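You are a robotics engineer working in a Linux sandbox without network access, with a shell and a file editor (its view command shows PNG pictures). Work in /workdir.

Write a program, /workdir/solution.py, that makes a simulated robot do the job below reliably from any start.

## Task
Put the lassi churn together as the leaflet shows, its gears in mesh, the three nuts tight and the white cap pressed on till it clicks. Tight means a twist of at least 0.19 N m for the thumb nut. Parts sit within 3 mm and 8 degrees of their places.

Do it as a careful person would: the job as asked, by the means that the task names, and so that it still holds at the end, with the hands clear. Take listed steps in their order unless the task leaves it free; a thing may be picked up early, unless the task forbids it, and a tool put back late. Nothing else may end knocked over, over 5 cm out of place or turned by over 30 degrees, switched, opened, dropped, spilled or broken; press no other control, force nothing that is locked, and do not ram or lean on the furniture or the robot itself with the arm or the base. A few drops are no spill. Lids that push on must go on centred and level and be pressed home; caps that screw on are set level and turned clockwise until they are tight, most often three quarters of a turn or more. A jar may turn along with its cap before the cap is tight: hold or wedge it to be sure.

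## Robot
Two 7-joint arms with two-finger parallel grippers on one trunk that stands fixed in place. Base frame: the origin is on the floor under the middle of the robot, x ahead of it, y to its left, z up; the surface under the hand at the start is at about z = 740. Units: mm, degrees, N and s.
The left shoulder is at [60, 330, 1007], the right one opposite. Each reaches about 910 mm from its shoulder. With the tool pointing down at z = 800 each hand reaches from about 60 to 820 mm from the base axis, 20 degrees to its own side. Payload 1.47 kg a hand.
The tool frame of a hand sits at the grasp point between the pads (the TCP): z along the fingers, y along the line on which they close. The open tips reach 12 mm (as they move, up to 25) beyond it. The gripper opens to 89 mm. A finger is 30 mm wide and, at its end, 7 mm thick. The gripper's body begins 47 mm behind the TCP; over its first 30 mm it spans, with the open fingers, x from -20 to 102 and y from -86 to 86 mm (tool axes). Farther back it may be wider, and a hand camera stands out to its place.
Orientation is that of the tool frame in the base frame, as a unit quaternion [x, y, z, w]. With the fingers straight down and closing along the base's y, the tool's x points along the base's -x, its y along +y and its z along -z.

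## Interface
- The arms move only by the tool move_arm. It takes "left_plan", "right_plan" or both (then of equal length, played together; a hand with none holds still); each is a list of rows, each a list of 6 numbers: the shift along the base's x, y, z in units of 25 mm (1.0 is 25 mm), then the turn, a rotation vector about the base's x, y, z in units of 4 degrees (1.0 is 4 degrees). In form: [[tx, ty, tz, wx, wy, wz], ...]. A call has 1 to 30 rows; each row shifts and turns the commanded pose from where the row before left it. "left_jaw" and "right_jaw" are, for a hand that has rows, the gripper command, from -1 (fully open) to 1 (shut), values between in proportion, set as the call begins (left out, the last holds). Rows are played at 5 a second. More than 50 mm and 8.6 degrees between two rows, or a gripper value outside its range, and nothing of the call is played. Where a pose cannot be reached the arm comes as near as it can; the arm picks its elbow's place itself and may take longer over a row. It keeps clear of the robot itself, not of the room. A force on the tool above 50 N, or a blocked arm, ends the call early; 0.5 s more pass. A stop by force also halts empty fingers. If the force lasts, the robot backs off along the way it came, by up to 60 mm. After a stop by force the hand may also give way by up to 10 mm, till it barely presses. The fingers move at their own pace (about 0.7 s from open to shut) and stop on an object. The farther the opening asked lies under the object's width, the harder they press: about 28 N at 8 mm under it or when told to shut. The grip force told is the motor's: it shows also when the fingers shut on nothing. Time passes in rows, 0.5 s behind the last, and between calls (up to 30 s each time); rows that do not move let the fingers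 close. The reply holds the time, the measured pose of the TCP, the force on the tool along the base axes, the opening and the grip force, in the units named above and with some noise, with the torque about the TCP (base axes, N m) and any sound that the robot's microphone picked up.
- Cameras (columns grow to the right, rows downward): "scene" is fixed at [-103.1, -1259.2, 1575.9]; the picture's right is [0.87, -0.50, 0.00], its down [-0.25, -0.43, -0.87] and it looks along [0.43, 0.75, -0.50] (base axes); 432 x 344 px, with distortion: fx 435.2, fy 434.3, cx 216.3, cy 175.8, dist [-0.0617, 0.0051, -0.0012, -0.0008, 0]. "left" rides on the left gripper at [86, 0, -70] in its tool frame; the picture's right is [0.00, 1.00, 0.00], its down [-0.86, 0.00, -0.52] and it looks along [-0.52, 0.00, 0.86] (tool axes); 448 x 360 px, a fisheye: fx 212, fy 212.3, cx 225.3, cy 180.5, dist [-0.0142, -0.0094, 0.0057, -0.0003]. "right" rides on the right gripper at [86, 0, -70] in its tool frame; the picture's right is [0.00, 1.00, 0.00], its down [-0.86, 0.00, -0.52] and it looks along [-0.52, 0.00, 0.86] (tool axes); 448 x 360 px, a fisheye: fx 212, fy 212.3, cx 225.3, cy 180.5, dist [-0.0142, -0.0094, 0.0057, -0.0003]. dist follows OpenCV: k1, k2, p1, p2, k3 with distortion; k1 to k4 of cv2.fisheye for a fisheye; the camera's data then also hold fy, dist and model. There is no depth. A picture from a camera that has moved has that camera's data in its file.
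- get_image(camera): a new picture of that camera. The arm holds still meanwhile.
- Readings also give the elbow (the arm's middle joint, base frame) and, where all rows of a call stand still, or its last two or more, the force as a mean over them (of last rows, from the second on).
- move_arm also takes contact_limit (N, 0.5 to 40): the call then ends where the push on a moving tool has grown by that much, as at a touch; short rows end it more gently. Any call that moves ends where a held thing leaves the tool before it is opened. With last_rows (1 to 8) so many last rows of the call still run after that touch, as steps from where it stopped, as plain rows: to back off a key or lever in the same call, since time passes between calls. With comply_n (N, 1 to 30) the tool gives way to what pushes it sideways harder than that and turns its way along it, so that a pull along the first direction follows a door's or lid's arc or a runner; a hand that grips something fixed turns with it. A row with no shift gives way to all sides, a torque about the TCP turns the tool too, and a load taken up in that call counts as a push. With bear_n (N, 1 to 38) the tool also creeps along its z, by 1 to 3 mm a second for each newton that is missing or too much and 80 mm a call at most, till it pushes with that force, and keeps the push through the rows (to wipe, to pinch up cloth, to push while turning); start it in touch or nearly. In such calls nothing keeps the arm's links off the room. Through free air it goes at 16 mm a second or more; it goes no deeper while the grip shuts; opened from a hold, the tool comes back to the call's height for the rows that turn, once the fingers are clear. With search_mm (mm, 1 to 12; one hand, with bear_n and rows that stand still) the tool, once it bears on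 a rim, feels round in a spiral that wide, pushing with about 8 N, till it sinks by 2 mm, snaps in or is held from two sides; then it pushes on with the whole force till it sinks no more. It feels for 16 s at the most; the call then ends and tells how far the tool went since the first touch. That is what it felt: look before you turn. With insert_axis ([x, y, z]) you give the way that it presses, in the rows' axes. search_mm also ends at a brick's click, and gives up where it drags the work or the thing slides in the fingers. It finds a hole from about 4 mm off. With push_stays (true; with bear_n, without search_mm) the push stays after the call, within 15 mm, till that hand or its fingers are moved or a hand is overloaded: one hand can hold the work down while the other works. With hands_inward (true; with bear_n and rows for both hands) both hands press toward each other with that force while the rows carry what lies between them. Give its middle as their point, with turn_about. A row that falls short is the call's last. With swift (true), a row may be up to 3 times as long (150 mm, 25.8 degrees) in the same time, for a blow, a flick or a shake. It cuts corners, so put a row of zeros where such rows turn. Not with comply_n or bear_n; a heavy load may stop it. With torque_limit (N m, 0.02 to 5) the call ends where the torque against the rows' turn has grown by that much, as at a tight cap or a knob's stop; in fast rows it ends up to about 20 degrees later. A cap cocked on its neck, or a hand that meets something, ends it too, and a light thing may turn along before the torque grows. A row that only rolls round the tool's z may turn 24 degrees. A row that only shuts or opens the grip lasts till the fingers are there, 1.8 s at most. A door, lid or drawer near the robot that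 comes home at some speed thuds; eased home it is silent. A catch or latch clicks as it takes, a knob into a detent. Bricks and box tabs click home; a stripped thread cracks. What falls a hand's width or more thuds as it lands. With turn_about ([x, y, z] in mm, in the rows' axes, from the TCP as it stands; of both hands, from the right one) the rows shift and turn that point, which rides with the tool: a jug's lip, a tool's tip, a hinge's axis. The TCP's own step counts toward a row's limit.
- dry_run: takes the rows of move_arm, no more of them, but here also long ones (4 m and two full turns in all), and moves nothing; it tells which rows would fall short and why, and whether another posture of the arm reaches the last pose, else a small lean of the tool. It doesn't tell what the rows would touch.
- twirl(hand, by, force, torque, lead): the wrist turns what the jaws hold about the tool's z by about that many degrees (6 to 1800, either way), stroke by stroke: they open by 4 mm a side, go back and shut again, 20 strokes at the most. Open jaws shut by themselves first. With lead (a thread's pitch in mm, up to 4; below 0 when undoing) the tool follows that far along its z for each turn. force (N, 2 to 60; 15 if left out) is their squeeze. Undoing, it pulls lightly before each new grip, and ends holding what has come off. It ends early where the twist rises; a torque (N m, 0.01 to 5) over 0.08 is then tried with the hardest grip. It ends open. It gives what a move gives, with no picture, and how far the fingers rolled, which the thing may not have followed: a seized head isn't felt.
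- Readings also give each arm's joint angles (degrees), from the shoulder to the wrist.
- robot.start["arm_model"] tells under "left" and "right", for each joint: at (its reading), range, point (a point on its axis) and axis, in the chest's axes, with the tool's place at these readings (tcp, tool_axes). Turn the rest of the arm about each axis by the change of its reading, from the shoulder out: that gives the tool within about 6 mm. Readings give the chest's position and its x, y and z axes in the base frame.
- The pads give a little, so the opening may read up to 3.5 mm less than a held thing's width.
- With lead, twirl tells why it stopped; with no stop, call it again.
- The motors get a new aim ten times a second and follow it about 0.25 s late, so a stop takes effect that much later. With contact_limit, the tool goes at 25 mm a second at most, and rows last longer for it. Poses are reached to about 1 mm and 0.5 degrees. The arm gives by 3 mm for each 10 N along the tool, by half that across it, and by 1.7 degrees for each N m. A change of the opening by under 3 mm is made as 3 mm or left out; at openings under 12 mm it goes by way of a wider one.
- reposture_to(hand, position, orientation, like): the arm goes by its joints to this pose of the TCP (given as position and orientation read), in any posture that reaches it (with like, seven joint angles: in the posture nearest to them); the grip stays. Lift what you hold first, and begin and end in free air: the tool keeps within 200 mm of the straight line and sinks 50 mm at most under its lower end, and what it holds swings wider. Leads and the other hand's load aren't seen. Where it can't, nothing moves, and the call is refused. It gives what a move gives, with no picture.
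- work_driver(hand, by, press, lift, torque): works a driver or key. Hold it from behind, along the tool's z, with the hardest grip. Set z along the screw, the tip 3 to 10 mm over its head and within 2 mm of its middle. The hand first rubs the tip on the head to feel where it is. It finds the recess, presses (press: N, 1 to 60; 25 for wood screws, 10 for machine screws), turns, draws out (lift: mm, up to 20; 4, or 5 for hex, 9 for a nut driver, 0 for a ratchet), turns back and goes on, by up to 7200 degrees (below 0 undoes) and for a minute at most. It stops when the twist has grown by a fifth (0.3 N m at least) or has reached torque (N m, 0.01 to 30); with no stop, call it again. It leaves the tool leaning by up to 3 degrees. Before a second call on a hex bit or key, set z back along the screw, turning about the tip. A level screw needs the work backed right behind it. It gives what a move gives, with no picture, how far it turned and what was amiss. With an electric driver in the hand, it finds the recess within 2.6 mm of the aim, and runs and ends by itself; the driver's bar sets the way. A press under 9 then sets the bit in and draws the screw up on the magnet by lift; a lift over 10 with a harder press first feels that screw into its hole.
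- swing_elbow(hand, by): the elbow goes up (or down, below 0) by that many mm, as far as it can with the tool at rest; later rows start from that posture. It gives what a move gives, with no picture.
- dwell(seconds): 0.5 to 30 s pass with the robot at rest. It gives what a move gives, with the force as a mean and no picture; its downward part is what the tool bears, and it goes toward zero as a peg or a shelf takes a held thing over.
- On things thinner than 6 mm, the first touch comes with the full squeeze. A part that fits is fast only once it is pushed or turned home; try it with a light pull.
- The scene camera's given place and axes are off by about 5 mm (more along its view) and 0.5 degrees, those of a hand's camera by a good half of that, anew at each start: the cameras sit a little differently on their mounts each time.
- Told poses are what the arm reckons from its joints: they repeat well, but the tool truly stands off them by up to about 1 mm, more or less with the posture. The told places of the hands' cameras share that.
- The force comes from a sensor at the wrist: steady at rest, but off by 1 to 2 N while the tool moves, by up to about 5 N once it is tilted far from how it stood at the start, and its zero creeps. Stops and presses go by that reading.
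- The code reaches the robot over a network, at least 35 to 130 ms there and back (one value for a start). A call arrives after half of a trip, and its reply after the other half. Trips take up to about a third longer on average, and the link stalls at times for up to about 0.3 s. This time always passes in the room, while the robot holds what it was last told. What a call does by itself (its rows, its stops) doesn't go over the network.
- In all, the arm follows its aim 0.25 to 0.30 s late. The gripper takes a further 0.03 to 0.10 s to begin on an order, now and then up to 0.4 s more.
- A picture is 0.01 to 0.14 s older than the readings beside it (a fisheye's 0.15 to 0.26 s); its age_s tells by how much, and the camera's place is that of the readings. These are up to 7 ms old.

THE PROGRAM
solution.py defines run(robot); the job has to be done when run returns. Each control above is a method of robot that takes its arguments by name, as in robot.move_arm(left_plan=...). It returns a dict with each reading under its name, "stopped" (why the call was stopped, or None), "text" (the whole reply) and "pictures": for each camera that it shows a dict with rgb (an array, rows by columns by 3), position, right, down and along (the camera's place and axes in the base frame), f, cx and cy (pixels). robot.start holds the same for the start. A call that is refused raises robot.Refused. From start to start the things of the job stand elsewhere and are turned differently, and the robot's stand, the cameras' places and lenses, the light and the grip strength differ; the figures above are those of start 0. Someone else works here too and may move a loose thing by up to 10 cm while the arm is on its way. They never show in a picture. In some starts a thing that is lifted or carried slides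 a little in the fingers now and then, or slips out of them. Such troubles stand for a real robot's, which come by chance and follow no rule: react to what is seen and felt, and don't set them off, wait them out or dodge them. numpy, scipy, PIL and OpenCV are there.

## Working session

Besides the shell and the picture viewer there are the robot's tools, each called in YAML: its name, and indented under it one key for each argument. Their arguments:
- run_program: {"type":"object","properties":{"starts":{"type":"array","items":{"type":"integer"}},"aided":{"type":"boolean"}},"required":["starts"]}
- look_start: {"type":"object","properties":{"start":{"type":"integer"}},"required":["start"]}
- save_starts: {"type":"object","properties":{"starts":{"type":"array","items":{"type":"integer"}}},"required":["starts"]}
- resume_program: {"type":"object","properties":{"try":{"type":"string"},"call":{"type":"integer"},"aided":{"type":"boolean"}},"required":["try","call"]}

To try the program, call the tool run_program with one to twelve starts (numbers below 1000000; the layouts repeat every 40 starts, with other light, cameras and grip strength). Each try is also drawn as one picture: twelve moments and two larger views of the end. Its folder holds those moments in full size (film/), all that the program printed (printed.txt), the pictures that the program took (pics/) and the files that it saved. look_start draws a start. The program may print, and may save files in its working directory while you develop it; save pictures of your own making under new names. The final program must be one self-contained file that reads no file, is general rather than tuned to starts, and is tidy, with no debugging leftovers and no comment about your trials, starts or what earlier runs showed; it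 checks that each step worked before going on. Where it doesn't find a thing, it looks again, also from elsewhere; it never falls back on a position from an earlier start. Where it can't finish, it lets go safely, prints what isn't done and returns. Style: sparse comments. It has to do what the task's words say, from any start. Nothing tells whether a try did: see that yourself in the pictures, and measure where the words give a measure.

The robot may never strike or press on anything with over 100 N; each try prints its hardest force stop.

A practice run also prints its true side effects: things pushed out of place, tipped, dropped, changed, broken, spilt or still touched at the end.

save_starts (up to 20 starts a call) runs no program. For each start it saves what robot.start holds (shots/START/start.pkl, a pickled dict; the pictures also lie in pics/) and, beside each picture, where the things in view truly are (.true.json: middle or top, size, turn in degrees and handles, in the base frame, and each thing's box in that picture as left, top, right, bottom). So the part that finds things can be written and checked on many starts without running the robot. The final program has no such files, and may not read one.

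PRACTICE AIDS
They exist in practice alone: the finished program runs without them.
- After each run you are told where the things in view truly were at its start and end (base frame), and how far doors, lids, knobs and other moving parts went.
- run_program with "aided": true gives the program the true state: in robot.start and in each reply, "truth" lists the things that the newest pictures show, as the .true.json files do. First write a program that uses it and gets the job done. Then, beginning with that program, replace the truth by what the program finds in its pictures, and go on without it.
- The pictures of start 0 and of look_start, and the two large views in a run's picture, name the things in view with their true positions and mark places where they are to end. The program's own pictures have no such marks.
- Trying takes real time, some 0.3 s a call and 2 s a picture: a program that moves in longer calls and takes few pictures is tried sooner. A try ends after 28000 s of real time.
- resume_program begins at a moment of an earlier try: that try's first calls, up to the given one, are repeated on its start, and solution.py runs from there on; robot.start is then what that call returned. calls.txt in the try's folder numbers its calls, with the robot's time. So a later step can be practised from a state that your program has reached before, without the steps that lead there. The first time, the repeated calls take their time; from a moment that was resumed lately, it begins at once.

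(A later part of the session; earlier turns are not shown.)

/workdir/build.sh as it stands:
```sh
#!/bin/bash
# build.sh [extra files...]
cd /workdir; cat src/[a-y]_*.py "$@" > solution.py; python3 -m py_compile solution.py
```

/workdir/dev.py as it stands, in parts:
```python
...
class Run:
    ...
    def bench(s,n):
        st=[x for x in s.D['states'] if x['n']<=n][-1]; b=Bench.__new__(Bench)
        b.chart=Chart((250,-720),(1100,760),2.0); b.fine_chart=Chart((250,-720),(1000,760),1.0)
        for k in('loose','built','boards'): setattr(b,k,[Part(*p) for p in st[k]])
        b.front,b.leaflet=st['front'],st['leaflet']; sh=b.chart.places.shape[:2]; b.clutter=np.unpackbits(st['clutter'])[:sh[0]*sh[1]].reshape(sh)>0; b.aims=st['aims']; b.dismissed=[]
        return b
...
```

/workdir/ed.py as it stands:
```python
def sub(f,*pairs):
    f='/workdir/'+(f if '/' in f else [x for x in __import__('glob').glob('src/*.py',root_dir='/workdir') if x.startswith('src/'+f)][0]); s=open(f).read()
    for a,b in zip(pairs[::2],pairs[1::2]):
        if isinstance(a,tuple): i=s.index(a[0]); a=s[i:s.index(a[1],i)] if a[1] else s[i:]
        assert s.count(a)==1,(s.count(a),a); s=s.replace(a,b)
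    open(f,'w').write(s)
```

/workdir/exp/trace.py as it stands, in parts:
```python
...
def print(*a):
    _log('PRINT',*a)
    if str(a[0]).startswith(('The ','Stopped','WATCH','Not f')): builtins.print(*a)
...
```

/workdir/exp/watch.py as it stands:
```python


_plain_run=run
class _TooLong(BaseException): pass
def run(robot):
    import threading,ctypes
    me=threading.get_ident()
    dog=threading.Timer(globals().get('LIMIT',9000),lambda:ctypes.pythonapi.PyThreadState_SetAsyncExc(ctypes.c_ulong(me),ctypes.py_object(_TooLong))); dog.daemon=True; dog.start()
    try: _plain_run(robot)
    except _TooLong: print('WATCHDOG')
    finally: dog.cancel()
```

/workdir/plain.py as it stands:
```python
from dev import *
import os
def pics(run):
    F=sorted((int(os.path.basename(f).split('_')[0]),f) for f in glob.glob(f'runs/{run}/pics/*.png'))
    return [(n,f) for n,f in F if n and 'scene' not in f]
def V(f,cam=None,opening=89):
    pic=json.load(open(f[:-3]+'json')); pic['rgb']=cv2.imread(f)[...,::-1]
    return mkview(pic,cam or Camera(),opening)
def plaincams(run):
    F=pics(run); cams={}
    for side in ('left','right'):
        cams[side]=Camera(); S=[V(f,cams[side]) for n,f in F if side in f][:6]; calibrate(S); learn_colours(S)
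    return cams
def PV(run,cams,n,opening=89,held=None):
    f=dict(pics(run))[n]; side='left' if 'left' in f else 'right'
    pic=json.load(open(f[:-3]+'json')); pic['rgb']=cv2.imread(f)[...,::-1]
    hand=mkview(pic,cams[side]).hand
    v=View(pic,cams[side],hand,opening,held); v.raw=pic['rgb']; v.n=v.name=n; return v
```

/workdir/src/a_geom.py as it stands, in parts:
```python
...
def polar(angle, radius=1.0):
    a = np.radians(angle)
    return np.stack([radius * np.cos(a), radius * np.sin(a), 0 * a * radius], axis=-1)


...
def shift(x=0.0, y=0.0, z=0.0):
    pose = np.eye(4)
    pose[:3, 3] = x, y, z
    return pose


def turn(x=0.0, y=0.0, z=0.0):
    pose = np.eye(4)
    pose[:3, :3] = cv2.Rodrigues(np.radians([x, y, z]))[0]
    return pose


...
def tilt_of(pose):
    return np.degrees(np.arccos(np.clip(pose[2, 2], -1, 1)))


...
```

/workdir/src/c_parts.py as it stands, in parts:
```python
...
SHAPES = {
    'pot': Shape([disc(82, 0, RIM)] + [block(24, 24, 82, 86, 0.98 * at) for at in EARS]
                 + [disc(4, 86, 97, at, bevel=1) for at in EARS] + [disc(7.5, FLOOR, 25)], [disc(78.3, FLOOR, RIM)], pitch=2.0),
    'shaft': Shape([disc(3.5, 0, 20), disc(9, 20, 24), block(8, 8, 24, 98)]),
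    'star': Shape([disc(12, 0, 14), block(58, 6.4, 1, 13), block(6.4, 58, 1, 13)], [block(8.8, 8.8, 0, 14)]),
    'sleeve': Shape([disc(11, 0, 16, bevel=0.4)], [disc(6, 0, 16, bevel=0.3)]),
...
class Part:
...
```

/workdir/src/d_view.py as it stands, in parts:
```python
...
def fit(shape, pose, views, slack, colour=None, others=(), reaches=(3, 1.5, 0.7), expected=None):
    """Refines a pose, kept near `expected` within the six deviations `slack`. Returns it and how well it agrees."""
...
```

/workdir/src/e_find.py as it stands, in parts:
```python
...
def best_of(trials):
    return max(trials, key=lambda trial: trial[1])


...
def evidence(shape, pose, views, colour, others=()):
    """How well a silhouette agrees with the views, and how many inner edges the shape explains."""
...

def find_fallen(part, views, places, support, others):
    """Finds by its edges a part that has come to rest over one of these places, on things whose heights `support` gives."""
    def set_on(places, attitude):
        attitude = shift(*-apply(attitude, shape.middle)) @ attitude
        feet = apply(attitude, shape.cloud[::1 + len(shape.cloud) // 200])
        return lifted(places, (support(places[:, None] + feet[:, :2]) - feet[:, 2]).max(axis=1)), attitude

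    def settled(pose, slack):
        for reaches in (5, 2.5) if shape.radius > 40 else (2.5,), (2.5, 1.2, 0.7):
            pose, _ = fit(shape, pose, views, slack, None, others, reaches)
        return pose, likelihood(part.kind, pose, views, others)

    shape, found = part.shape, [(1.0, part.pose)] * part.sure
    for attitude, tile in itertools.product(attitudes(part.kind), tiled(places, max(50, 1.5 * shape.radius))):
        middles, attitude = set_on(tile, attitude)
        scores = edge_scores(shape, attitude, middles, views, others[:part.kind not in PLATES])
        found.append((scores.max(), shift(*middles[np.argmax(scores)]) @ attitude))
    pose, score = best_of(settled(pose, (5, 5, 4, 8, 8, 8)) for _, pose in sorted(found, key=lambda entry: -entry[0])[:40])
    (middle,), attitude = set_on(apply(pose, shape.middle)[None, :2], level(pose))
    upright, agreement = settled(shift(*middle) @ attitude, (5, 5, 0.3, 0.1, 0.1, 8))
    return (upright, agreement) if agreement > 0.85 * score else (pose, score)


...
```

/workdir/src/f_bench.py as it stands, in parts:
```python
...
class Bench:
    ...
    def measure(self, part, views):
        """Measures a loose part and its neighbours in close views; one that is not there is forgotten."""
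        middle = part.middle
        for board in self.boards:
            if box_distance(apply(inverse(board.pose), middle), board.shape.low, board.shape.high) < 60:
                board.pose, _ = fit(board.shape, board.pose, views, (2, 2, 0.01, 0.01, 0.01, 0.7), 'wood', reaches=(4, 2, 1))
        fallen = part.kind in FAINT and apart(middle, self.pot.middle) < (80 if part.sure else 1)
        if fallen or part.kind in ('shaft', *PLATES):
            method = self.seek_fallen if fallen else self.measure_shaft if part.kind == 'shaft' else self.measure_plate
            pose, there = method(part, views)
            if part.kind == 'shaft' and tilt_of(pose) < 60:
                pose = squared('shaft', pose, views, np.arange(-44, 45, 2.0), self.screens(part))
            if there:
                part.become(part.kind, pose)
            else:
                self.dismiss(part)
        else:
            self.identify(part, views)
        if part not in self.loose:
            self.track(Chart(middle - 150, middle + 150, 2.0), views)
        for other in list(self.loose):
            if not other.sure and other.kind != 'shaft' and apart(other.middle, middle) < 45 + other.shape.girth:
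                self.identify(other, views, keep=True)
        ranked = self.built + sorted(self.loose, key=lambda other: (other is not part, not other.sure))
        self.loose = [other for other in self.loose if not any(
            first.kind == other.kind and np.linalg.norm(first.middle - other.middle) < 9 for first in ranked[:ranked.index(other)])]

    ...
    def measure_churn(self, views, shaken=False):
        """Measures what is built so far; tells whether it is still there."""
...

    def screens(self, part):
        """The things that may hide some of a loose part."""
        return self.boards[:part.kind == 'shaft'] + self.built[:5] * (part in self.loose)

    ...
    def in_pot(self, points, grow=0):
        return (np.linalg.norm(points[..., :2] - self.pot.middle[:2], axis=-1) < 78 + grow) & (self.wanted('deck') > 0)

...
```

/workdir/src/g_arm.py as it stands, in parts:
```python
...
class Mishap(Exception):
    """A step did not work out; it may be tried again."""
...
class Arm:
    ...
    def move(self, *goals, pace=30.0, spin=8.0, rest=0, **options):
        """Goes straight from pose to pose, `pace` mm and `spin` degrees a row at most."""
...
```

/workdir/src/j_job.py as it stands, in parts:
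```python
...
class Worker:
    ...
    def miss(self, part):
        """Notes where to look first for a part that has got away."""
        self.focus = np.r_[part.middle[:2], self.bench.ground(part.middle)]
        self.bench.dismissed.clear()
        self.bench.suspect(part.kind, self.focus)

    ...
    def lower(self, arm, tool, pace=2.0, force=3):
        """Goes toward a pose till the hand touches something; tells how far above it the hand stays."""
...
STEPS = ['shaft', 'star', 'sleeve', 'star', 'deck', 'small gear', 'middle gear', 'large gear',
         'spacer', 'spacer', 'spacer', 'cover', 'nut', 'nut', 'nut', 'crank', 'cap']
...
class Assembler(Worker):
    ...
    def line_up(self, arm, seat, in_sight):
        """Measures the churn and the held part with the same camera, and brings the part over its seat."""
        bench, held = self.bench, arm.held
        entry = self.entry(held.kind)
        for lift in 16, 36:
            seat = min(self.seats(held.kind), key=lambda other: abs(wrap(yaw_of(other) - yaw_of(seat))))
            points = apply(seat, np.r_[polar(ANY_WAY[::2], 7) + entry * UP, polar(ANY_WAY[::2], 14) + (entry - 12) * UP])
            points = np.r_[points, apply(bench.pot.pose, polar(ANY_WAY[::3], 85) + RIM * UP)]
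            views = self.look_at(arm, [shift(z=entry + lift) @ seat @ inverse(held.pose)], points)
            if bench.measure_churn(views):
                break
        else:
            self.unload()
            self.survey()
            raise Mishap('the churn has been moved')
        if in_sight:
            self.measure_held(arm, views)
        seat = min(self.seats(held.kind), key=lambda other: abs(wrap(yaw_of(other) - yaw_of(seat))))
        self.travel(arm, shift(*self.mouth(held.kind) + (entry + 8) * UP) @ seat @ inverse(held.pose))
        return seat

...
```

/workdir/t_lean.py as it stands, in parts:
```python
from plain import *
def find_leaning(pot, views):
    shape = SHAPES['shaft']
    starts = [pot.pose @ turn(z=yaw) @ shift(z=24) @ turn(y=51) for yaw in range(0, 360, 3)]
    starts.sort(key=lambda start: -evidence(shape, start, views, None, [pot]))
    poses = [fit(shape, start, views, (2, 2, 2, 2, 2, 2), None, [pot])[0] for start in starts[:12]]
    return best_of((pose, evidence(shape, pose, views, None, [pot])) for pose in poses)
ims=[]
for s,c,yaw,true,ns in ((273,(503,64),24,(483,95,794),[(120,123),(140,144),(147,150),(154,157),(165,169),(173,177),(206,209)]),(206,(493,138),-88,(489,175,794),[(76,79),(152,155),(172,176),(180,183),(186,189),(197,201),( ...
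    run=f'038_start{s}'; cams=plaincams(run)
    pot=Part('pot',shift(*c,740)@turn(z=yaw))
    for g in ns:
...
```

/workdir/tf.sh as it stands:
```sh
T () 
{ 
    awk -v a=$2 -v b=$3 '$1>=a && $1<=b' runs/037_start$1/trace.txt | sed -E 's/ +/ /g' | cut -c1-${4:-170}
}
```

View /workdir/v/a.jpg

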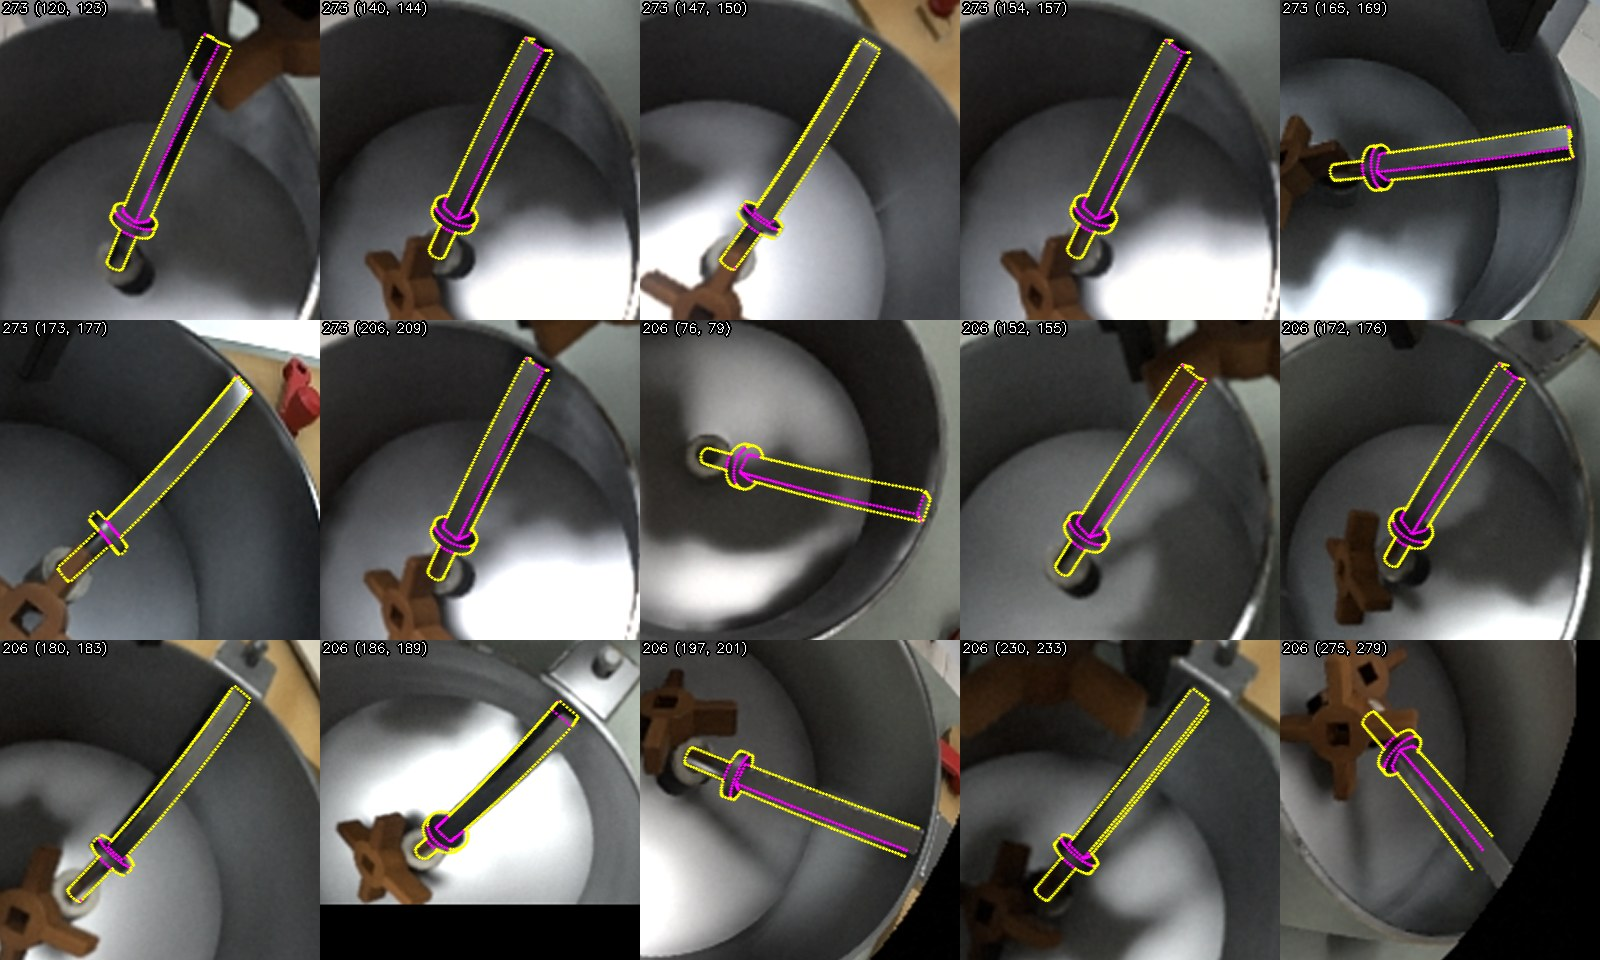

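```bash
cd /workdir && python - <<'E'
from ed import sub
sub('e_', '''def find_fallen(part''', '''def find_leaning(pot, views):
    """Finds the shaft where it leans on the pot's wall, its foot caught in the mouth of the bush."""
    shape = SHAPES['shaft']
    starts = [pot.pose @ turn(z=yaw) @ shift(z=25.5) @ turn(y=54) for yaw in range(0, 360, 3)]
    starts.sort(key=lambda start: -evidence(shape, start, views, None, [pot]))
    poses = [fit(shape, start, views, (2, 2, 2, 2, 2, 2), None, [pot])[0] for start in starts[:12]]
    return best_of((pose, evidence(shape, pose, views, None, [pot])) for pose in poses)


def find_fallen(part''')
sub('f_', '''            if part.kind == 'shaft' and tilt_of(pose) < 60:
''', '''            if part.kind == 'shaft' and self.in_pot(middle):
                leaning, score = find_leaning(self.pot, views)
                if score > max(0.36, there * evidence(part.shape, pose, views, None, [self.pot])):
                    pose, there = leaning, True
            if part.kind == 'shaft' and tilt_of(pose) < 30:
''', '''    def screens(self, part):''', '''    def shaft_toppled(self, views):
        """Whether the shaft, with nothing on it yet, no longer stands in its bush."""
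        last = self.built[-1]
        return last.kind == 'shaft' and evidence(last.shape, last.pose, views, None, [self.pot]) < 0.4

    def screens(self, part):''')
sub('j_', '''            if bench.measure_churn(views):
                break
        else:
''', '''            there = bench.measure_churn(views)
            if there and not bench.shaft_toppled(views):
                break
        else:
            if there:
                self.miss(bench.built.pop())
                raise Mishap('the shaft has fallen over')
''')
E
cat > t_stand2.py <<'E'
from plain import *
out=[]
for d in sorted(glob.glob('runs/03[157]_start*')):
    R=Run(d); f=[x for x in R.fits if x[1]=='shaft' and len(x[3])==2 and R.meta[x[3][0]][0][4] and R.meta[x[3][0]][0][4][0]=='star'][0]
    pot=[x for x in R.fits if x[1]=='pot' and x[0]<=f[0]][-1]; vs=R[f[3]]; P=Part('pot',pot[2])
    out.append((round(evidence(SHAPES['shaft'],f[2],vs,None,[P]),2),round(find_leaning(P,vs)[1],2)))
print(sorted(out))
# grips on the leaning shaft
R=Run('37:233'); b=R.bench(90)
import types
E
timeout 400 python t_stand2.py; ls exp; grep -n "class Assembler" -A3 src/j_job.py
```

```text
[(0.56, 0.23), (0.58, 0.28), (0.59, 0.27), (0.59, 0.27), (0.6, 0.24), (0.62, 0.23), (0.62, 0.3), (0.65, 0.2), (0.65, 0.23), (0.66, 0.31), (0.68, 0.27), (0.69, 0.23), (0.69, 0.24), (0.69, 0.28), (0.7, 0.29), (0.7, 0.29), (0.72, 0.24), (0.73, 0.22), (0.73, 0.24), (0.73, 0.26), (0.73, 0.28), (0.74, 0.19), (0.75, 0.21), (0.76, 0.27), (0.78, 0.22), (0.78, 0.32), (0.79, 0.18), (0.79, 0.23), (0.79, 0.26), (0.81, 0.25)]
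common.py
drop.py
dry.py
e1.py
e10.py
e2.py
e3.py
e4.py
e5.py
e6.py
e7.py
e8.py
e9.py
firstlook.py
trace.py
watch.py
290:class Assembler(Worker):
291-    accepted_strain = REACH + 12
292-
293-    def work(self):
```

```bash
cd /workdir && cat > exp/topple.py <<'E'

# dev harness: lets the first shaft go on the mouth of the bush; ends after the first star
del STEPS[2:]
_ins=Assembler.insert; _once=[]
def _ins2(s,arm,seat):
    if arm.held.kind=='shaft' and not _once:
        _once.append(1); way=np.random.default_rng(int(seat[0,3]*10)).uniform(0,360)
        arm.move(shift(*polar(way,2.5))@arm.aim)
        s.lower(arm,shift(z=-9)@arm.aim)
        foot=(arm.aim@arm.held.pose)[:3,3]
        arm.move(shift(*foot)@turn(*polar(way,7))@shift(*-foot)@arm.aim,spin=2,pace=4)
        return True
    return _ins(s,arm,seat)
Assembler.insert=_ins2
LIMIT=1500
E
./build.sh exp/topple.py exp/trace.py exp/watch.py && python -c "import solution" && tail -30 exp/trace.py | cut -c1-200 | tail -8
```

```text
    return f"{'HELD '*held}{p.kind} {_ns(v)} d{between(p.pose,r[0])} s{r[1]:.2f}"+(f" ov{max(overlap(p.kind,r[0],x) for x in v):.2f}" if p.kind in PATCH and not held else '')+_err(p.kind,w)+_fit(p.kin
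_wrap(None,'refit',None,_rf)
_untraced=run
def run(robot):
    try: _untraced(_Robot(robot))
    except Exception: _log(traceback.format_exc()); builtins.print(traceback.format_exc()[-600:])
    finally:
        _log('END real',round(time.time()-_S['t0']),'MB',__import__('resource').getrusage(0).ru_maxrss//1024); _save()
```

```bash
cd /workdir && python - <<'E'
from ed import sub
sub('f_', "views, None, [self.pot]) < 0.4\n", "views, None, [self.pot]) < 0.45\n")
E
./build.sh exp/topple.py exp/trace.py exp/watch.py && python -c "import solution"
```

```text
(no output)
```

run_program:
  starts: [273,206,214,182]
  aided: true

```text
start 273: the program ran to its end; ended at 860 s after 311 calls; force stops 0; side effects: none; picture: runs/041_start273/film.png
truly, at the start (base frame, mm): churn pot middle [503.0, 64.0, 788.0], turned 24.0 degrees; whisk shaft middle [654.0, -133.0, 801.0], turned -90.0 degrees; whisk star middle [695.0, -240.0, 757.0], turned -99.0 degrees; whisk star middle [721.0, -345.0, 752.0], turned -56.0 degrees; whisk sleeve middle [358.0, -231.0, 750.0], turned -80.0 degrees; gear deck middle [604.0, 343.0, 772.0], turned -91.0 degrees; small gear middle [600.0, -149.0, 757.0], turned -120.0 degrees; middle gear middle [372.0, -161.0, 754.0], turned -154.0 degrees; large gear middle [534.0, -355.0, 776.0], turned 143.0 degrees; cover spacer middle [553.0, -208.0, 758.0], turned -93.0 degrees; cover spacer middle [462.0, -284.0, 758.0], turned 93.0 degrees; cover spacer middle [574.0, -264.0, 758.0], turned 99.0 degrees; gear cover middle [367.0, 463.0, 758.0], turned -33.0 degrees; churn crank middle [407.0, 272.0, 769.0], turned -48.0 degrees; thumb nut middle [415.0, -275.0, 757.0], turned -112.0 degrees; thumb nut middle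 [414.0, -321.0, 757.0], turned 169.0 degrees
truly, at the end (base frame, mm): churn pot middle [502.0, 62.0, 789.0], turned 24.0 degrees; whisk shaft middle [498.0, 100.0, 752.0], turned 99.0 degrees; whisk star middle [674.0, -34.0, 747.0], turned -66.0 degrees; whisk star middle [721.0, -345.0, 752.0], turned -56.0 degrees; whisk sleeve middle [358.0, -231.0, 750.0], turned -80.0 degrees; gear deck middle [604.0, 343.0, 772.0], turned -91.0 degrees; small gear middle [600.0, -149.0, 757.0], turned -120.0 degrees; middle gear middle [372.0, -161.0, 754.0], turned -155.0 degrees; large gear middle [534.0, -355.0, 776.0], turned 143.0 degrees; cover spacer middle [553.0, -208.0, 758.0], turned -93.0 degrees; cover spacer middle [462.0, -284.0, 758.0], turned 93.0 degrees; cover spacer middle [574.0, -264.0, 758.0], turned 99.0 degrees; gear cover middle [367.0, 463.0, 758.0], turned -33.0 degrees; churn crank middle [407.0, 272.0, 769.0], turned -48.0 degrees; thumb nut middle [415.0, -275.0, 757.0], turned -112.0 degrees; thumb nut middle [414.0, -321.0, 757.0], turned 169.0 degrees
WATCHDOG

start 206: the program ran to its end; ended at 245 s after 144 calls; force stops 0; side effects: none; picture: runs/041_start206/film.png
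truly, at the start (base frame, mm): churn pot middle [567.0, 166.0, 788.0], turned -88.0 degrees; whisk shaft middle [610.0, -20.0, 801.0], turned -90.0 degrees; whisk star middle [701.0, -134.0, 747.0], turned 101.0 degrees; whisk star middle [630.0, -221.0, 757.0], turned -9.0 degrees; whisk sleeve middle [486.0, -205.0, 758.0], turned 32.0 degrees; gear deck middle [565.0, 444.0, 772.0], turned -88.0 degrees; small gear middle [438.0, -236.0, 757.0], turned 95.0 degrees; middle gear middle [502.0, -90.0, 757.0], turned -145.0 degrees; large gear middle [532.0, -9.0, 776.0], turned 178.0 degrees; cover spacer middle [350.0, -212.0, 758.0], turned -47.0 degrees; cover spacer middle [392.0, -181.0, 758.0], turned 179.0 degrees; cover spacer middle [477.0, 5.0, 758.0], turned 44.0 degrees; gear cover middle [375.0, 405.0, 758.0], turned 174.0 degrees; churn crank middle [374.0, 269.0, 762.0], turned -95.0 degrees; thumb nut middle [500.0, -154.0, 757.0], turned 21.0 degrees; thumb nut middle [418.0, -77.0, 757.0], turned -110.0 degrees
truly, at the end (base frame, mm): churn pot middle [491.0, 138.0, 789.0], turned -88.0 degrees; whisk shaft middle [491.0, 138.0, 795.0], turned -88.0 degrees; whisk star middle [701.0, -134.0, 747.0], turned 101.0 degrees; whisk star middle [491.0, 138.0, 777.0], turned 4.0 degrees; whisk sleeve middle [486.0, -205.0, 758.0], turned 32.0 degrees; gear deck middle [565.0, 444.0, 772.0], turned -88.0 degrees; small gear middle [438.0, -236.0, 757.0], turned 95.0 degrees; middle gear middle [502.0, -90.0, 757.0], turned -145.0 degrees; large gear middle [532.0, -9.0, 776.0], turned 178.0 degrees; cover spacer middle [350.0, -212.0, 758.0], turned -47.0 degrees; cover spacer middle [392.0, -181.0, 758.0], turned 179.0 degrees; cover spacer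 middle [477.0, 5.0, 758.0], turned 44.0 degrees; gear cover middle [375.0, 405.0, 758.0], turned 174.0 degrees; churn crank middle [374.0, 269.0, 762.0], turned -95.0 degrees; thumb nut middle [500.0, -154.0, 757.0], turned 21.0 degrees; thumb nut middle [418.0, -77.0, 757.0], turned -110.0 degrees
The churn is put together.

start 214: the program ran to its end; ended at 721 s after 309 calls; force stops 0; side effects: none; picture: runs/041_start214/film.png
truly, at the start (base frame, mm): churn pot middle [540.0, 14.0, 788.0], turned -85.0 degrees; whisk shaft middle [610.0, -170.0, 801.0], turned -90.0 degrees; whisk star middle [677.0, -291.0, 752.0], turned 128.0 degrees; whisk star middle [672.0, -379.0, 753.0], turned -103.0 degrees; whisk sleeve middle [436.0, -356.0, 758.0], turned 152.0 degrees; gear deck middle [572.0, 290.0, 772.0], turned -90.0 degrees; small gear middle [516.0, -252.0, 757.0], turned -95.0 degrees; middle gear middle [334.0, -129.0, 755.0], turned 14.0 degrees; large gear middle [521.0, -323.0, 776.0], turned 7.0 degrees; cover spacer middle [324.0, -343.0, 748.0], turned -159.0 degrees; cover spacer middle [392.0, -335.0, 758.0], turned 126.0 degrees; cover spacer middle [520.0, -174.0, 758.0], turned 61.0 degrees; gear cover middle [378.0, 402.0, 766.0], turned 108.0 degrees; churn crank middle [339.0, 145.0, 762.0], turned -125.0 degrees; thumb nut middle [471.0, -159.0, 757.0], turned 109.0 degrees; thumb nut middle [342.0, -403.0, 757.0], turned -72.0 degrees
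truly, at the end (base frame, mm): churn pot middle [543.0, 14.0, 789.0], turned -85.0 degrees; whisk shaft middle [543.0, 14.0, 795.0], turned -176.0 degrees; whisk star middle [543.0, 15.0, 777.0], turned -176.0 degrees; whisk star middle [672.0, -379.0, 753.0], turned -103.0 degrees; whisk sleeve middle [436.0, -356.0, 758.0], turned 152.0 degrees; gear deck middle [572.0, 290.0, 772.0], turned -90.0 degrees; small gear middle [516.0, -252.0, 757.0], turned -95.0 degrees; middle gear middle [334.0, -129.0, 755.0], turned 14.0 degrees; large gear middle [521.0, -323.0, 776.0], turned 7.0 degrees; cover spacer middle [324.0, -343.0, 748.0], turned -159.0 degrees; cover spacer middle [392.0, -335.0, 758.0], turned 126.0 degrees; cover spacer middle [520.0, -174.0, 758.0], turned 61.0 degrees; gear cover middle [378.0, 402.0, 766.0], turned 108.0 degrees; churn crank middle [339.0, 145.0, 762.0], turned -125.0 degrees; thumb nut middle [471.0, -159.0, 757.0], turned 109.0 degrees; thumb nut middle [342.0, -403.0, 757.0], turned -72.0 degrees
The churn is put together.

start 182: the program ran to its end; ended at 247 s after 144 calls; force stops 0; side effects: none; picture: runs/041_start182/film.png
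truly, at the start (base frame, mm): churn pot middle [636.0, 105.0, 788.0], turned -89.0 degrees; whisk shaft middle [710.0, -70.0, 801.0], turned -90.0 degrees; whisk star middle [719.0, -165.0, 757.0], turned 38.0 degrees; whisk star middle [783.0, -303.0, 752.0], turned -96.0 degrees; whisk sleeve middle [575.0, -183.0, 758.0], turned 87.0 degrees; gear deck middle [656.0, 432.0, 772.0], turned -91.0 degrees; small gear middle [630.0, -70.0, 757.0], turned -90.0 degrees; middle gear middle [630.0, -150.0, 757.0], turned -90.0 degrees; large gear middle [625.0, -250.0, 776.0], turned -90.0 degrees; cover spacer middle [427.0, -281.0, 748.0], turned -21.0 degrees; cover spacer middle [588.0, -27.0, 758.0], turned 174.0 degrees; cover spacer middle [561.0, -300.0, 758.0], turned 164.0 degrees; gear cover middle [474.0, 549.0, 768.0], turned 158.0 degrees; churn crank middle [455.0, 319.0, 766.0], turned -99.0 degrees; thumb nut middle [506.0, -109.0, 757.0], turned -29.0 degrees; thumb nut middle [436.0, -150.0, 757.0], turned 58.0 degrees
truly, at the end (base frame, mm): churn pot middle [531.0, 98.0, 789.0], turned -88.0 degrees; whisk shaft middle [531.0, 99.0, 795.0], turned -91.0 degrees; whisk star middle [531.0, 99.0, 777.0], turned 91.0 degrees; whisk star middle [783.0, -303.0, 752.0], turned -96.0 degrees; whisk sleeve middle [575.0, -183.0, 758.0], turned 87.0 degrees; gear deck middle [656.0, 432.0, 772.0], turned -91.0 degrees; small gear middle [630.0, -70.0, 757.0], turned -90.0 degrees; middle gear middle [630.0, -150.0, 757.0], turned -90.0 degrees; large gear middle [625.0, -250.0, 776.0], turned -90.0 degrees; cover spacer middle [427.0, -281.0, 748.0], turned -21.0 degrees; cover spacer middle [588.0, -27.0, 758.0], turned 174.0 degrees; cover spacer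 middle [561.0, -300.0, 758.0], turned 164.0 degrees; gear cover middle [474.0, 549.0, 768.0], turned 158.0 degrees; churn crank middle [455.0, 319.0, 766.0], turned -99.0 degrees; thumb nut middle [506.0, -109.0, 757.0], turned -29.0 degrees; thumb nut middle [436.0, -150.0, 757.0], turned 58.0 degrees
The churn is put together.
```

```bash
cd /workdir; sed -i 's/037/041/' tf.sh; . ./tf.sh; for s in 206 182; do echo == $s; grep -E "measure_held =>|PRINT|=====" runs/041_start$s/trace.txt | sed -E 's/ +/ /g' | cut -c1-150; done; echo == 273; T 273 60 400 190 | grep -v -E "refit => (pot|gear)|confirm|^ *[0-9]+ [0-9]+ recognise" | head -90; echo == 214;  T 214 70 400 190 | grep -E "PRINT|====|take|find_|set_down|measure_held =>" | head -50
```

```text
== 206
 40 54 see_through ======== shaft real 150
 96 170 measure_held => d[-0.1 -0.5 -0. 0. 0. 0.7] ERR[ 0.3 -0.8 -0.3] y-0.8 T1
 105 183 see_through ======== star real 283
 132 220 measure_held => d[-0. -0.1 0. -0. 0. -0.4] ERR[ 0.6 -0.2 0.3] y-0.7 T0
 144 245 PRINT The churn is put together.
== 182
 40 52 see_through ======== shaft real 144
 96 174 measure_held => d[-0. 0.1 0. -0. -0. -0.9] ERR[ 0.4 -0.6 -0.5] y1.2 T0
 106 188 see_through ======== star real 292
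 133 223 measure_held => d[-0.2 -0.1 -0. -0. 0. -0.3] ERR[ 0.4 -0.8 -0.6] y0.2 T0
 144 246 PRINT The churn is put together.
== 273
 61 116 > move_arm {} stopped in row 10 (right hand): the held thing left the tool
 66 122 refit => shaft [66] d[ 1.6 0.7 0. 3.7 0.1 -0.1] s0.41 ERR[ 4.3 -23. 41.6] y8.0 T93
 66 122 see_through ======== star real 213
 75 133 locate => star real 228
 75 133 take right star [ 696.6 -240.6 776.5] h126 t0 skew 0 hold [-0. -0. 26.5] h45 t0 w39 o55
 79 141 refit => star [79] d[-0. -0.2 -0. -0. -0. 0. ] s0.46 ov0.83 ERR[ 1.6 -0.7 -0. ] y-0.0 T0
 81 144 lower => 0.1 at [ 696.2 -240.7 776.5] h126 t0 F[-0.1 -0.1 0.1]
 82 146 take => w39.1 F[ 0.2 -0.1 0.6] grip 25.8
 84 147 refit => HELD star [84] d[ 0.5 -0.6 0. 0. 0. -0.4] s0.41 ERR[ 1.1 0.1 -0.1] y0.5 T0
 93 158 refit => shaft [90, 93] d[-0.2 -0.6 -0. -2.1 1.1 0. ] s0.29 ERR[ 5.8 -18.1 41.7] y8.3 T93
 99 164 refit => shaft [96, 99] d[-0.3 -0.4 -0. -0.6 1.9 0.1] s0.32 ERR[ 7.2 -18.3 41.6] y8.5 T93
 99 164 PRINT star: the shaft has fallen over
 99 164 see_through ======== shaft real 271
 99 164 set_down [674. -34. 740.] y114.4 t0.0 tool [674. -34. 766.5] h159 t0
 103 172 lower => 0.1 at [674.3 -34. 766.6] h159 t0 F[-0.5 0. 1.1]
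 115 194 find_shaft => [112, 115] [546.4 96.4 754.9] y-164.5 t95.7 s0.59 ERR[-1.1 1.3 -2.9] y-0.5 T93
 115 194 locate => shaft real 320
 115 194 take right shaft [480.8 79.4 777.3] h-24 t26 skew -36 hold [-26.3 0. 66. ] h180 t120 w8 o25
 124 245 refit => shaft [124] d[ 0.8 -1.6 0. 0. 0. -1. ] s0.54 ERR[-0.5 0.5 -0.8] y-1.4 T93
 126 248 lower => 0.2 at [481. 78.7 777.5] h-24 t26 F[-0.1 0.3 1.9]
 127 250 take => w9.9 F[1.4 6.1 4. ] grip 26.0
 129 250 refit => HELD shaft [129] d[ 0.5 0. 0. -0. -0. 0.7] s0.26 ERR[-0.6 -4.2 -1.7] y-26.0 T94
 130 252 > move_arm {} stopped in row 4 (right hand): the held thing left the tool
 131 253 PRINT shaft: the shaft slipped out of the fingers
 142 275 find_shaft => [139, 142] [545. 107.6 756.2] y-173.7 t94.1 s0.74 ERR[-1.3 0.3 0.7] y-2.7 T94
 149 301 find_fallen => shaft [145, 149] [545.9 107.4 754.7] y-165.0 t94.5 s0.70 ERR[-0.3 -0.4 -1.1] y6.0 T94
 149 301 locate => shaft real 446
 149 301 PRINT shaft: there is no way to take the shaft
 188 374 find_plate => deck [603.9 343.1 760.8] y-90.7 t0.3 s0.71
 188 374 find_plate => cover [400.7 443.4 755.4] y-32.8 t10.3 s0.53
 188 374 find_shaft => [153, 157] [525.2 104.2 755. ] y-170.1 t97.3 s0.67 ERR[-20.7 -3.8 -3.2] y0.9 T94
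 188 374 survey => [('star', [722.0, -346.0]), ('small gear', [601.0, -149.0]), ('middle gear', [370.0, -160.0]), ('large gear', [534.0, -356.0]), ('spacer', [554.0, -208.0]), ('spacer', [46
 198 421 find_fallen => shaft [195, 198] [541.8 107. 754.5] y-170.9 t94.4 s0.55 ERR[-4.4 -0.6 -1.3] y0.1 T94
 198 421 locate => shaft real 672
 198 421 PRINT shaft: there is no way to take the shaft
 209 461 refit => shaft [205, 209] d[-0.2 -2.5 0. -0.2 0.9 -6.9] s0.16 ERR[ 157. -236.1 47.8] y-15.6 T94
 209 461 refit => shaft [205, 209] d[ -1.7 -1.5 -0. -0.6 1.6 -12.8] s0.16 ERR[ 156.1 -234.9 47.8] y8.5 T94
 209 461 refit => shaft [205, 209] d[ 1.1 -3. 0.1 -0.6 0. 10.3] s0.16 ERR[ 157.5 -236.2 47.9] y-28.3 T94
 209 461 find_shaft => [205, 209] [ 771.4 -184.2 747.4] y7.8 t0.5 s0.45 ERR[ 273.8 -284.2 44.4] y-1.2 T94
 240 547 find_plate => deck [603.6 343.8 760.1] y-90.8 t0.4 s0.67
 240 547 find_plate => cover [400.7 444.4 755.1] y-32.8 t11.1 s0.62
 240 547 find_shaft => [215, 220] [425.6 86.1 755.3] y12.0 t94.6 s0.92 ERR[-24.6 -3.8 -0.7] y3.0 T94
 240 547 survey => [('star', [722.0, -346.0]), ('small gear', [601.0, -149.0]), ('middle gear', [370.0, -160.0]), ('large gear', [534.0, -356.0]), ('spacer', [554.0, -208.0]), ('spacer', [46
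 251 598 find_fallen => shaft [248, 251] [536.8 106. 753.7] y-161.8 t91.7 s0.50 ERR[-9.5 -1.9 0.2] y9.2 T94
 251 598 locate => shaft real 976
 251 598 PRINT shaft: there is no way to take the shaft
 262 639 refit => shaft [258, 262] d[-0.2 -2.4 0.1 -0.9 0.1 -1.1] s0.18 ERR[ 156. -235.7 48. ] y-9.8 T94
 262 639 refit => shaft [258, 262] d[ -1.2 -1.7 -0.1 -1. 0.6 -17.6] s0.18 ERR[ 155.5 -235.1 47.8] y3.7 T94
 262 639 refit => shaft [258, 262] d[ 0.5 -2.3 0. -0.1 0.1 15.3] s0.18 ERR[ 156.7 -236.3 47.9] y-23.3 T94
 262 639 find_shaft => [258, 262] [ 771. -184. 747.4] y-172.5 t0.5 s0.45 ERR[ 273.4 -284. 44.4] y-1.5 T94
 272 674 find_fallen => shaft [269, 272] [545.4 107.5 756. ] y-174.8 t94.8 s0.66 ERR[-0.9 0.2 -0.1] y-3.8 T94
 279 709 find_fallen => shaft [275, 279] [545.5 107.7 755.9] y-164.5 t95.6 s0.70 ERR[-0.6 -0.4 -0.9] y6.5 T94
 279 709 locate => shaft real 1165
 279 709 PRINT shaft: there is no way to take the shaft
 285 736 find_fallen => shaft [282, 285] [545.1 107.7 756.4] y-176.2 t95.7 s0.68 ERR[-1.1 0.2 -0.5] y-5.2 T94
 292 772 find_fallen => shaft [288, 292] [545.6 107.6 755.6] y-164.7 t95.2 s0.70 ERR[-0.5 -0.4 -0.8] y6.3 T94
 292 772 locate => shaft real 1295
 292 772 PRINT shaft: there is no way to take the shaft
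 298 799 find_fallen => shaft [295, 298] [545.5 107.8 755.4] y-175.1 t95.3 s0.68 ERR[-0.7 0.1 -1.2] y-4.1 T94
 305 834 find_fallen => shaft [301, 305] [545.6 107.5 754.8] y-164.7 t95.0 s0.71 ERR[-0.6 -0.4 -1.4] y6.3 T94
 305 834 locate => shaft real 1421
 305 834 PRINT shaft: there is no way to take the shaft
 311 860 find_fallen => shaft [308, 311] [545.3 107.5 755.2] y-175.7 t93.0 s0.64 ERR[-1.1 0.3 0.6] y-4.7 T94
 311 860 END real 1500 MB 390
 311 860 PRINT WATCHDOG
== 214
 75 128 find_shaft => [72, 75] [498.1 9.3 756.2] y-31.6 t93.1 s0.56 ERR[-0.2 -0.9 1.5] y1.4 T94
 81 151 find_fallen => shaft [78, 81] [498.4 8.9 754.1] y-29.9 t93.0 s0.44 ERR[ 0.4 -0.8 -0.5] y3.1 T94
 81 151 take right shaft [555.6 -26.6 776.8] h110 t27 skew -36 hold [-26.3 0. 66. ] h180 t120 w8 o25
 91 179 PRINT shaft: the fingers missed the shaft
 131 233 find_plate => deck [570.1 289.6 760.7] y-90.2 t0.3 s0.67
 131 233 find_plate => cover [364.5 436.7 753.5] y108.0 t9.9 s0.53
 131 233 find_shaft => [96, 100] [500.2 14.6 754.7] y-38.8 t93.5 s0.66 ERR[-2. -2.1 -0.3] y-1.8 T94
 139 271 find_fallen => shaft [136, 139] [506.1 17.7 748.1] y-19.0 t80.8 s0.45 ERR[ 0.9 -1.9 3.9] y18.0 T94
 139 271 PRINT shaft: there is no way to take the shaft
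 146 298 find_shaft => [142, 146] [596.4 -81.9 750.1] y68.9 t95.3 s0.32 ERR[ 73. -23.4 -6.5] y15.9 T94
 177 384 find_plate => deck [570.7 287.6 760.4] y-90.2 t0.4 s0.65
 177 384 find_plate => cover [364.8 435.5 751.8] y107.9 t11.0 s0.54
 177 384 find_shaft => [152, 157] [ 871.1 -260.8 750. ] y131.3 t94.0 s0.61 ERR[ 297.8 -211.1 -5.4] y-11.7 T94
 185 429 find_shaft => [182, 185] [ 658.4 -291.7 750.4] y86.6 t94.6 s0.36 ERR[ 120.5 -229.9 -5.6] y33.6 T94
 194 464 find_shaft => [191, 194] [ 863. -193.1 750. ] y-77.5 t94.9 s0.12 ERR[ 332.6 -227.8 -6.3] y-40.5 T94
 205 493 find_fallen => shaft [202, 205] [501.9 15.4 753.3] y-38.5 t93.7 s0.60 ERR[-0.3 -1.3 -1.9] y-1.5 T94
 211 528 find_fallen => shaft [208, 211] [501.8 16.7 755.4] y-36.0 t94.2 s0.57 ERR[-0.5 -0.1 -0.2] y1.0 T94
 211 528 take right shaft [556.6 -24.4 775.5] h118 t26 skew -24 hold [-25. 0. 66.8] h180 t120 w8 o22
 222 571 take => w10.5 F[-4. -1.3 4.8] grip 27.7
 225 574 set_down [374. 22. 751.3] y-76.0 t94.2 tool [388.1 -45. 771.3] h102 t26
 239 594 find_shaft => [236, 239] [374.6 24.6 749.2] y-79.7 t94.3 s0.60 ERR[ 0.2 0.9 -1.6] y-1.7 T94
 239 594 take right shaft [392.6 -52.5 768.4] h-78 t54 skew 0 hold [-23.1 0. 77.8] h0 t40 w8 o24
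 248 621 take => w8.1 F[0.2 0.2 0.1] grip 28.4
 259 636 measure_held => d[ 0.9 0.2 2.1 0. 0. -0.8] ERR[ 1.4 -0.5 -0.9] y1.3 T1
 268 649 see_through ======== star real 1104
 279 673 take right star [ 680.6 -290.6 772.2] h83 t12 skew 0 hold [-0. -0. 28.5] h45 t0 w39 o55
 287 688 take => w39.2 F[-0.2 0.5 -0.8] grip 28.1
 298 700 measure_held => d[-0.3 -0.4 -0. -0. 0. -0.4] ERR[-1. 0.5 -1.4] y0.2 T1
 309 721 PRINT The churn is put together.
```

```bash
cd /workdir && . ./tf.sh; T 273 40 66 230; echo; T 214 40 75 230; echo; T 206 85 105 200; sed -n 55,66p runs/041_start273/calls.txt
```

```text
 40 52 find_plate => deck [603.6 342.6 760.9] y-90.5 t0.3 s0.75
 40 52 find_plate => cover [400.1 442.6 755. ] y-32.7 t10.1 s0.52
 40 52 begin => [('pot', [503.0, 63.0]), ('deck', [604.0, 343.0]), ('cover', [366.0, 462.0]), ('shaft', [655.0, -134.0]), ('star', [722.0, -346.0]), ('star', [696.0, -240.0]), ('small gear', [600.0, -150.0]), ('middle gear', [370.
 40 52 see_through ======== shaft real 145
 49 95 refit => shaft [45, 49] d[ 0.5 0.9 0.4 -0.1 -0.3 1.2] s0.67 ERR[ 0.5 0.1 -0.8] y1.5 T0
 49 95 refit => shaft [45, 49] d[ 0.5 0.9 0.4 -0. -0.3 -28.4] s0.67 ERR[ 0.5 0.2 -0.8] y1.9 T0
 49 95 refit => shaft [45, 49] d[ 0.5 0.9 0.4 -0.1 -0.3 29.6] s0.67 ERR[ 0.6 0.2 -0.8] y-0.0 T0
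 49 95 recognise => small gear [45, 49] [ 600.6 -149.4 750. ] y60.4 t0.0 s0.85 ERR[ 0.6 -0.4 0. ] y0.4 T0
 49 95 locate => shaft real 181
 49 95 take right shaft [ 654.2 -132.8 853.9] h92 t0 skew 0 hold [ -0. -0. 102.8] h90 t0 w8 o24
 54 106 refit => shaft [54] d[ 0.1 0.1 -0. 0. 0. 0. ] s0.72 ERR[ 0.6 0.2 -0.9] y1.6 T0
 56 109 lower => -0.1 at [ 654.6 -132.7 853.8] h92 t0 F[ 0. -0.4 0.6]
 57 111 take => w8.2 F[-0.1 -0.5 0.5] grip 25.8
 59 112 refit => HELD shaft [59] d[ 0.4 -0.3 -0. -0. 0. 0.5] s0.64 ERR[ 1.1 -0.1 -0.9] y-0.8 T0
 61 116 > move_arm {} stopped in row 10 (right hand): the held thing left the tool
 66 122 refit => shaft [66] d[ 1.6 0.7 0. 3.7 0.1 -0.1] s0.41 ERR[ 4.3 -23. 41.6] y8.0 T93
 66 122 see_through ======== star real 213

 40 54 find_plate => deck [570.4 290.2 760.7] y-90.3 t0.4 s0.70
 40 54 find_plate => cover [364.8 437.2 752.4] y108.0 t9.0 s0.50
 40 54 begin => [('pot', [540.0, 13.0]), ('deck', [570.0, 290.0]), ('cover', [377.0, 402.0]), ('shaft', [610.0, -170.0]), ('star', [670.0, -380.0]), ('star', [676.0, -290.0]), ('small gear', [516.0, -254.0]), ('middle gear', [332.
 40 54 see_through ======== shaft real 135
 49 96 refit => shaft [45, 49] d[ 0.6 1.4 0.3 -0. -0.2 1.6] s0.57 ERR[ 0.1 0.9 -0.9] y1.6 T0
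 49 96 refit => shaft [45, 49] d[ 0.6 1.4 0.2 0. -0.2 -27.7] s0.57 ERR[ 0.1 0.9 -0.9] y2.3 T0
 49 96 refit => shaft [45, 49] d[ 0.6 1.3 0.3 -0.1 -0.3 30.8] s0.57 ERR[ 0.1 0.8 -0.8] y0.8 T0
 49 96 locate => shaft real 167
 49 96 take right shaft [ 609.9 -169.1 853.9] h90 t0 skew -0 hold [ -0. -0. 102.8] h90 t0 w8 o24
 54 104 refit => shaft [54] d[-0.1 -0.4 -0. 0. 0. 0.4] s0.61 ERR[-0. 0.4 -0.9] y-0.1 T0
 56 106 lower => -0.5 at [ 609.8 -169.6 853.4] h90 t0 F[-0.1 0.2 -0.3]
 57 108 take => w8.1 F[-0.3 0.2 -0.3] grip 27.7
 59 109 refit => HELD shaft [59] d[-0.1 -0.4 -0. 0. 0. -0. ] s0.61 ERR[ 0.3 0.5 -0.9] y0.1 T0
 66 118 > move_arm {} heard: thud | stopped in row 6 (right hand): the held thing left the tool
 67 120 PRINT shaft: the shaft slipped out of the fingers
 75 128 find_shaft => [72, 75] [498.1 9.3 756.2] y-31.6 t93.1 s0.56 ERR[-0.2 -0.9 1.5] y1.4 T94

 86 158 refit => HELD shaft [86] d[-0. 0.2 0. 0. 0. -0.6] s0.63 ERR[ 0.3 -0.4 -0.5] y-0.2 T0
 96 170 refit => pot [92, 96] d[-0.8 -1.9 -0.1 0. -0.2 -0.8] s0.44 ERR[-1.1 -1.3 -0.6] y-0.2 T0
 96 170 measure_held => d[-0.1 -0.5 -0. 0. 0. 0.7] ERR[ 0.3 -0.8 -0.3] y-0.8 T1
 98 175 insert [490.1 136.7 745.7] y1.8 t0.0 mouth [0. 0.] off [-0.4 -0.5 -0. ]
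 100 178 lower => 0.7 at [489.9 137.4 867.4] h92 t0 F[ 1. -1.3 2.4]
 101 179 insert => True
 105 183 refit => shaft [105] d[ 1.7 0.3 -0. -0.3 0. 2.4] s0.59 ERR[ 0.8 -0.7 -0.3] y3.3 T0
 105 183 see_through ======== star real 283
55 107.4 s move_arm
56 109.0 s move_arm
57 110.6 s move_arm
58 111.5 s move_arm
59 111.7 s get_image
60 113.3 s move_arm
61 116.3 s move_arm
62 118.0 s move_arm
63 119.2 s move_arm
64 121.0 s move_arm
65 121.8 s move_arm
66 121.9 s get_image
```

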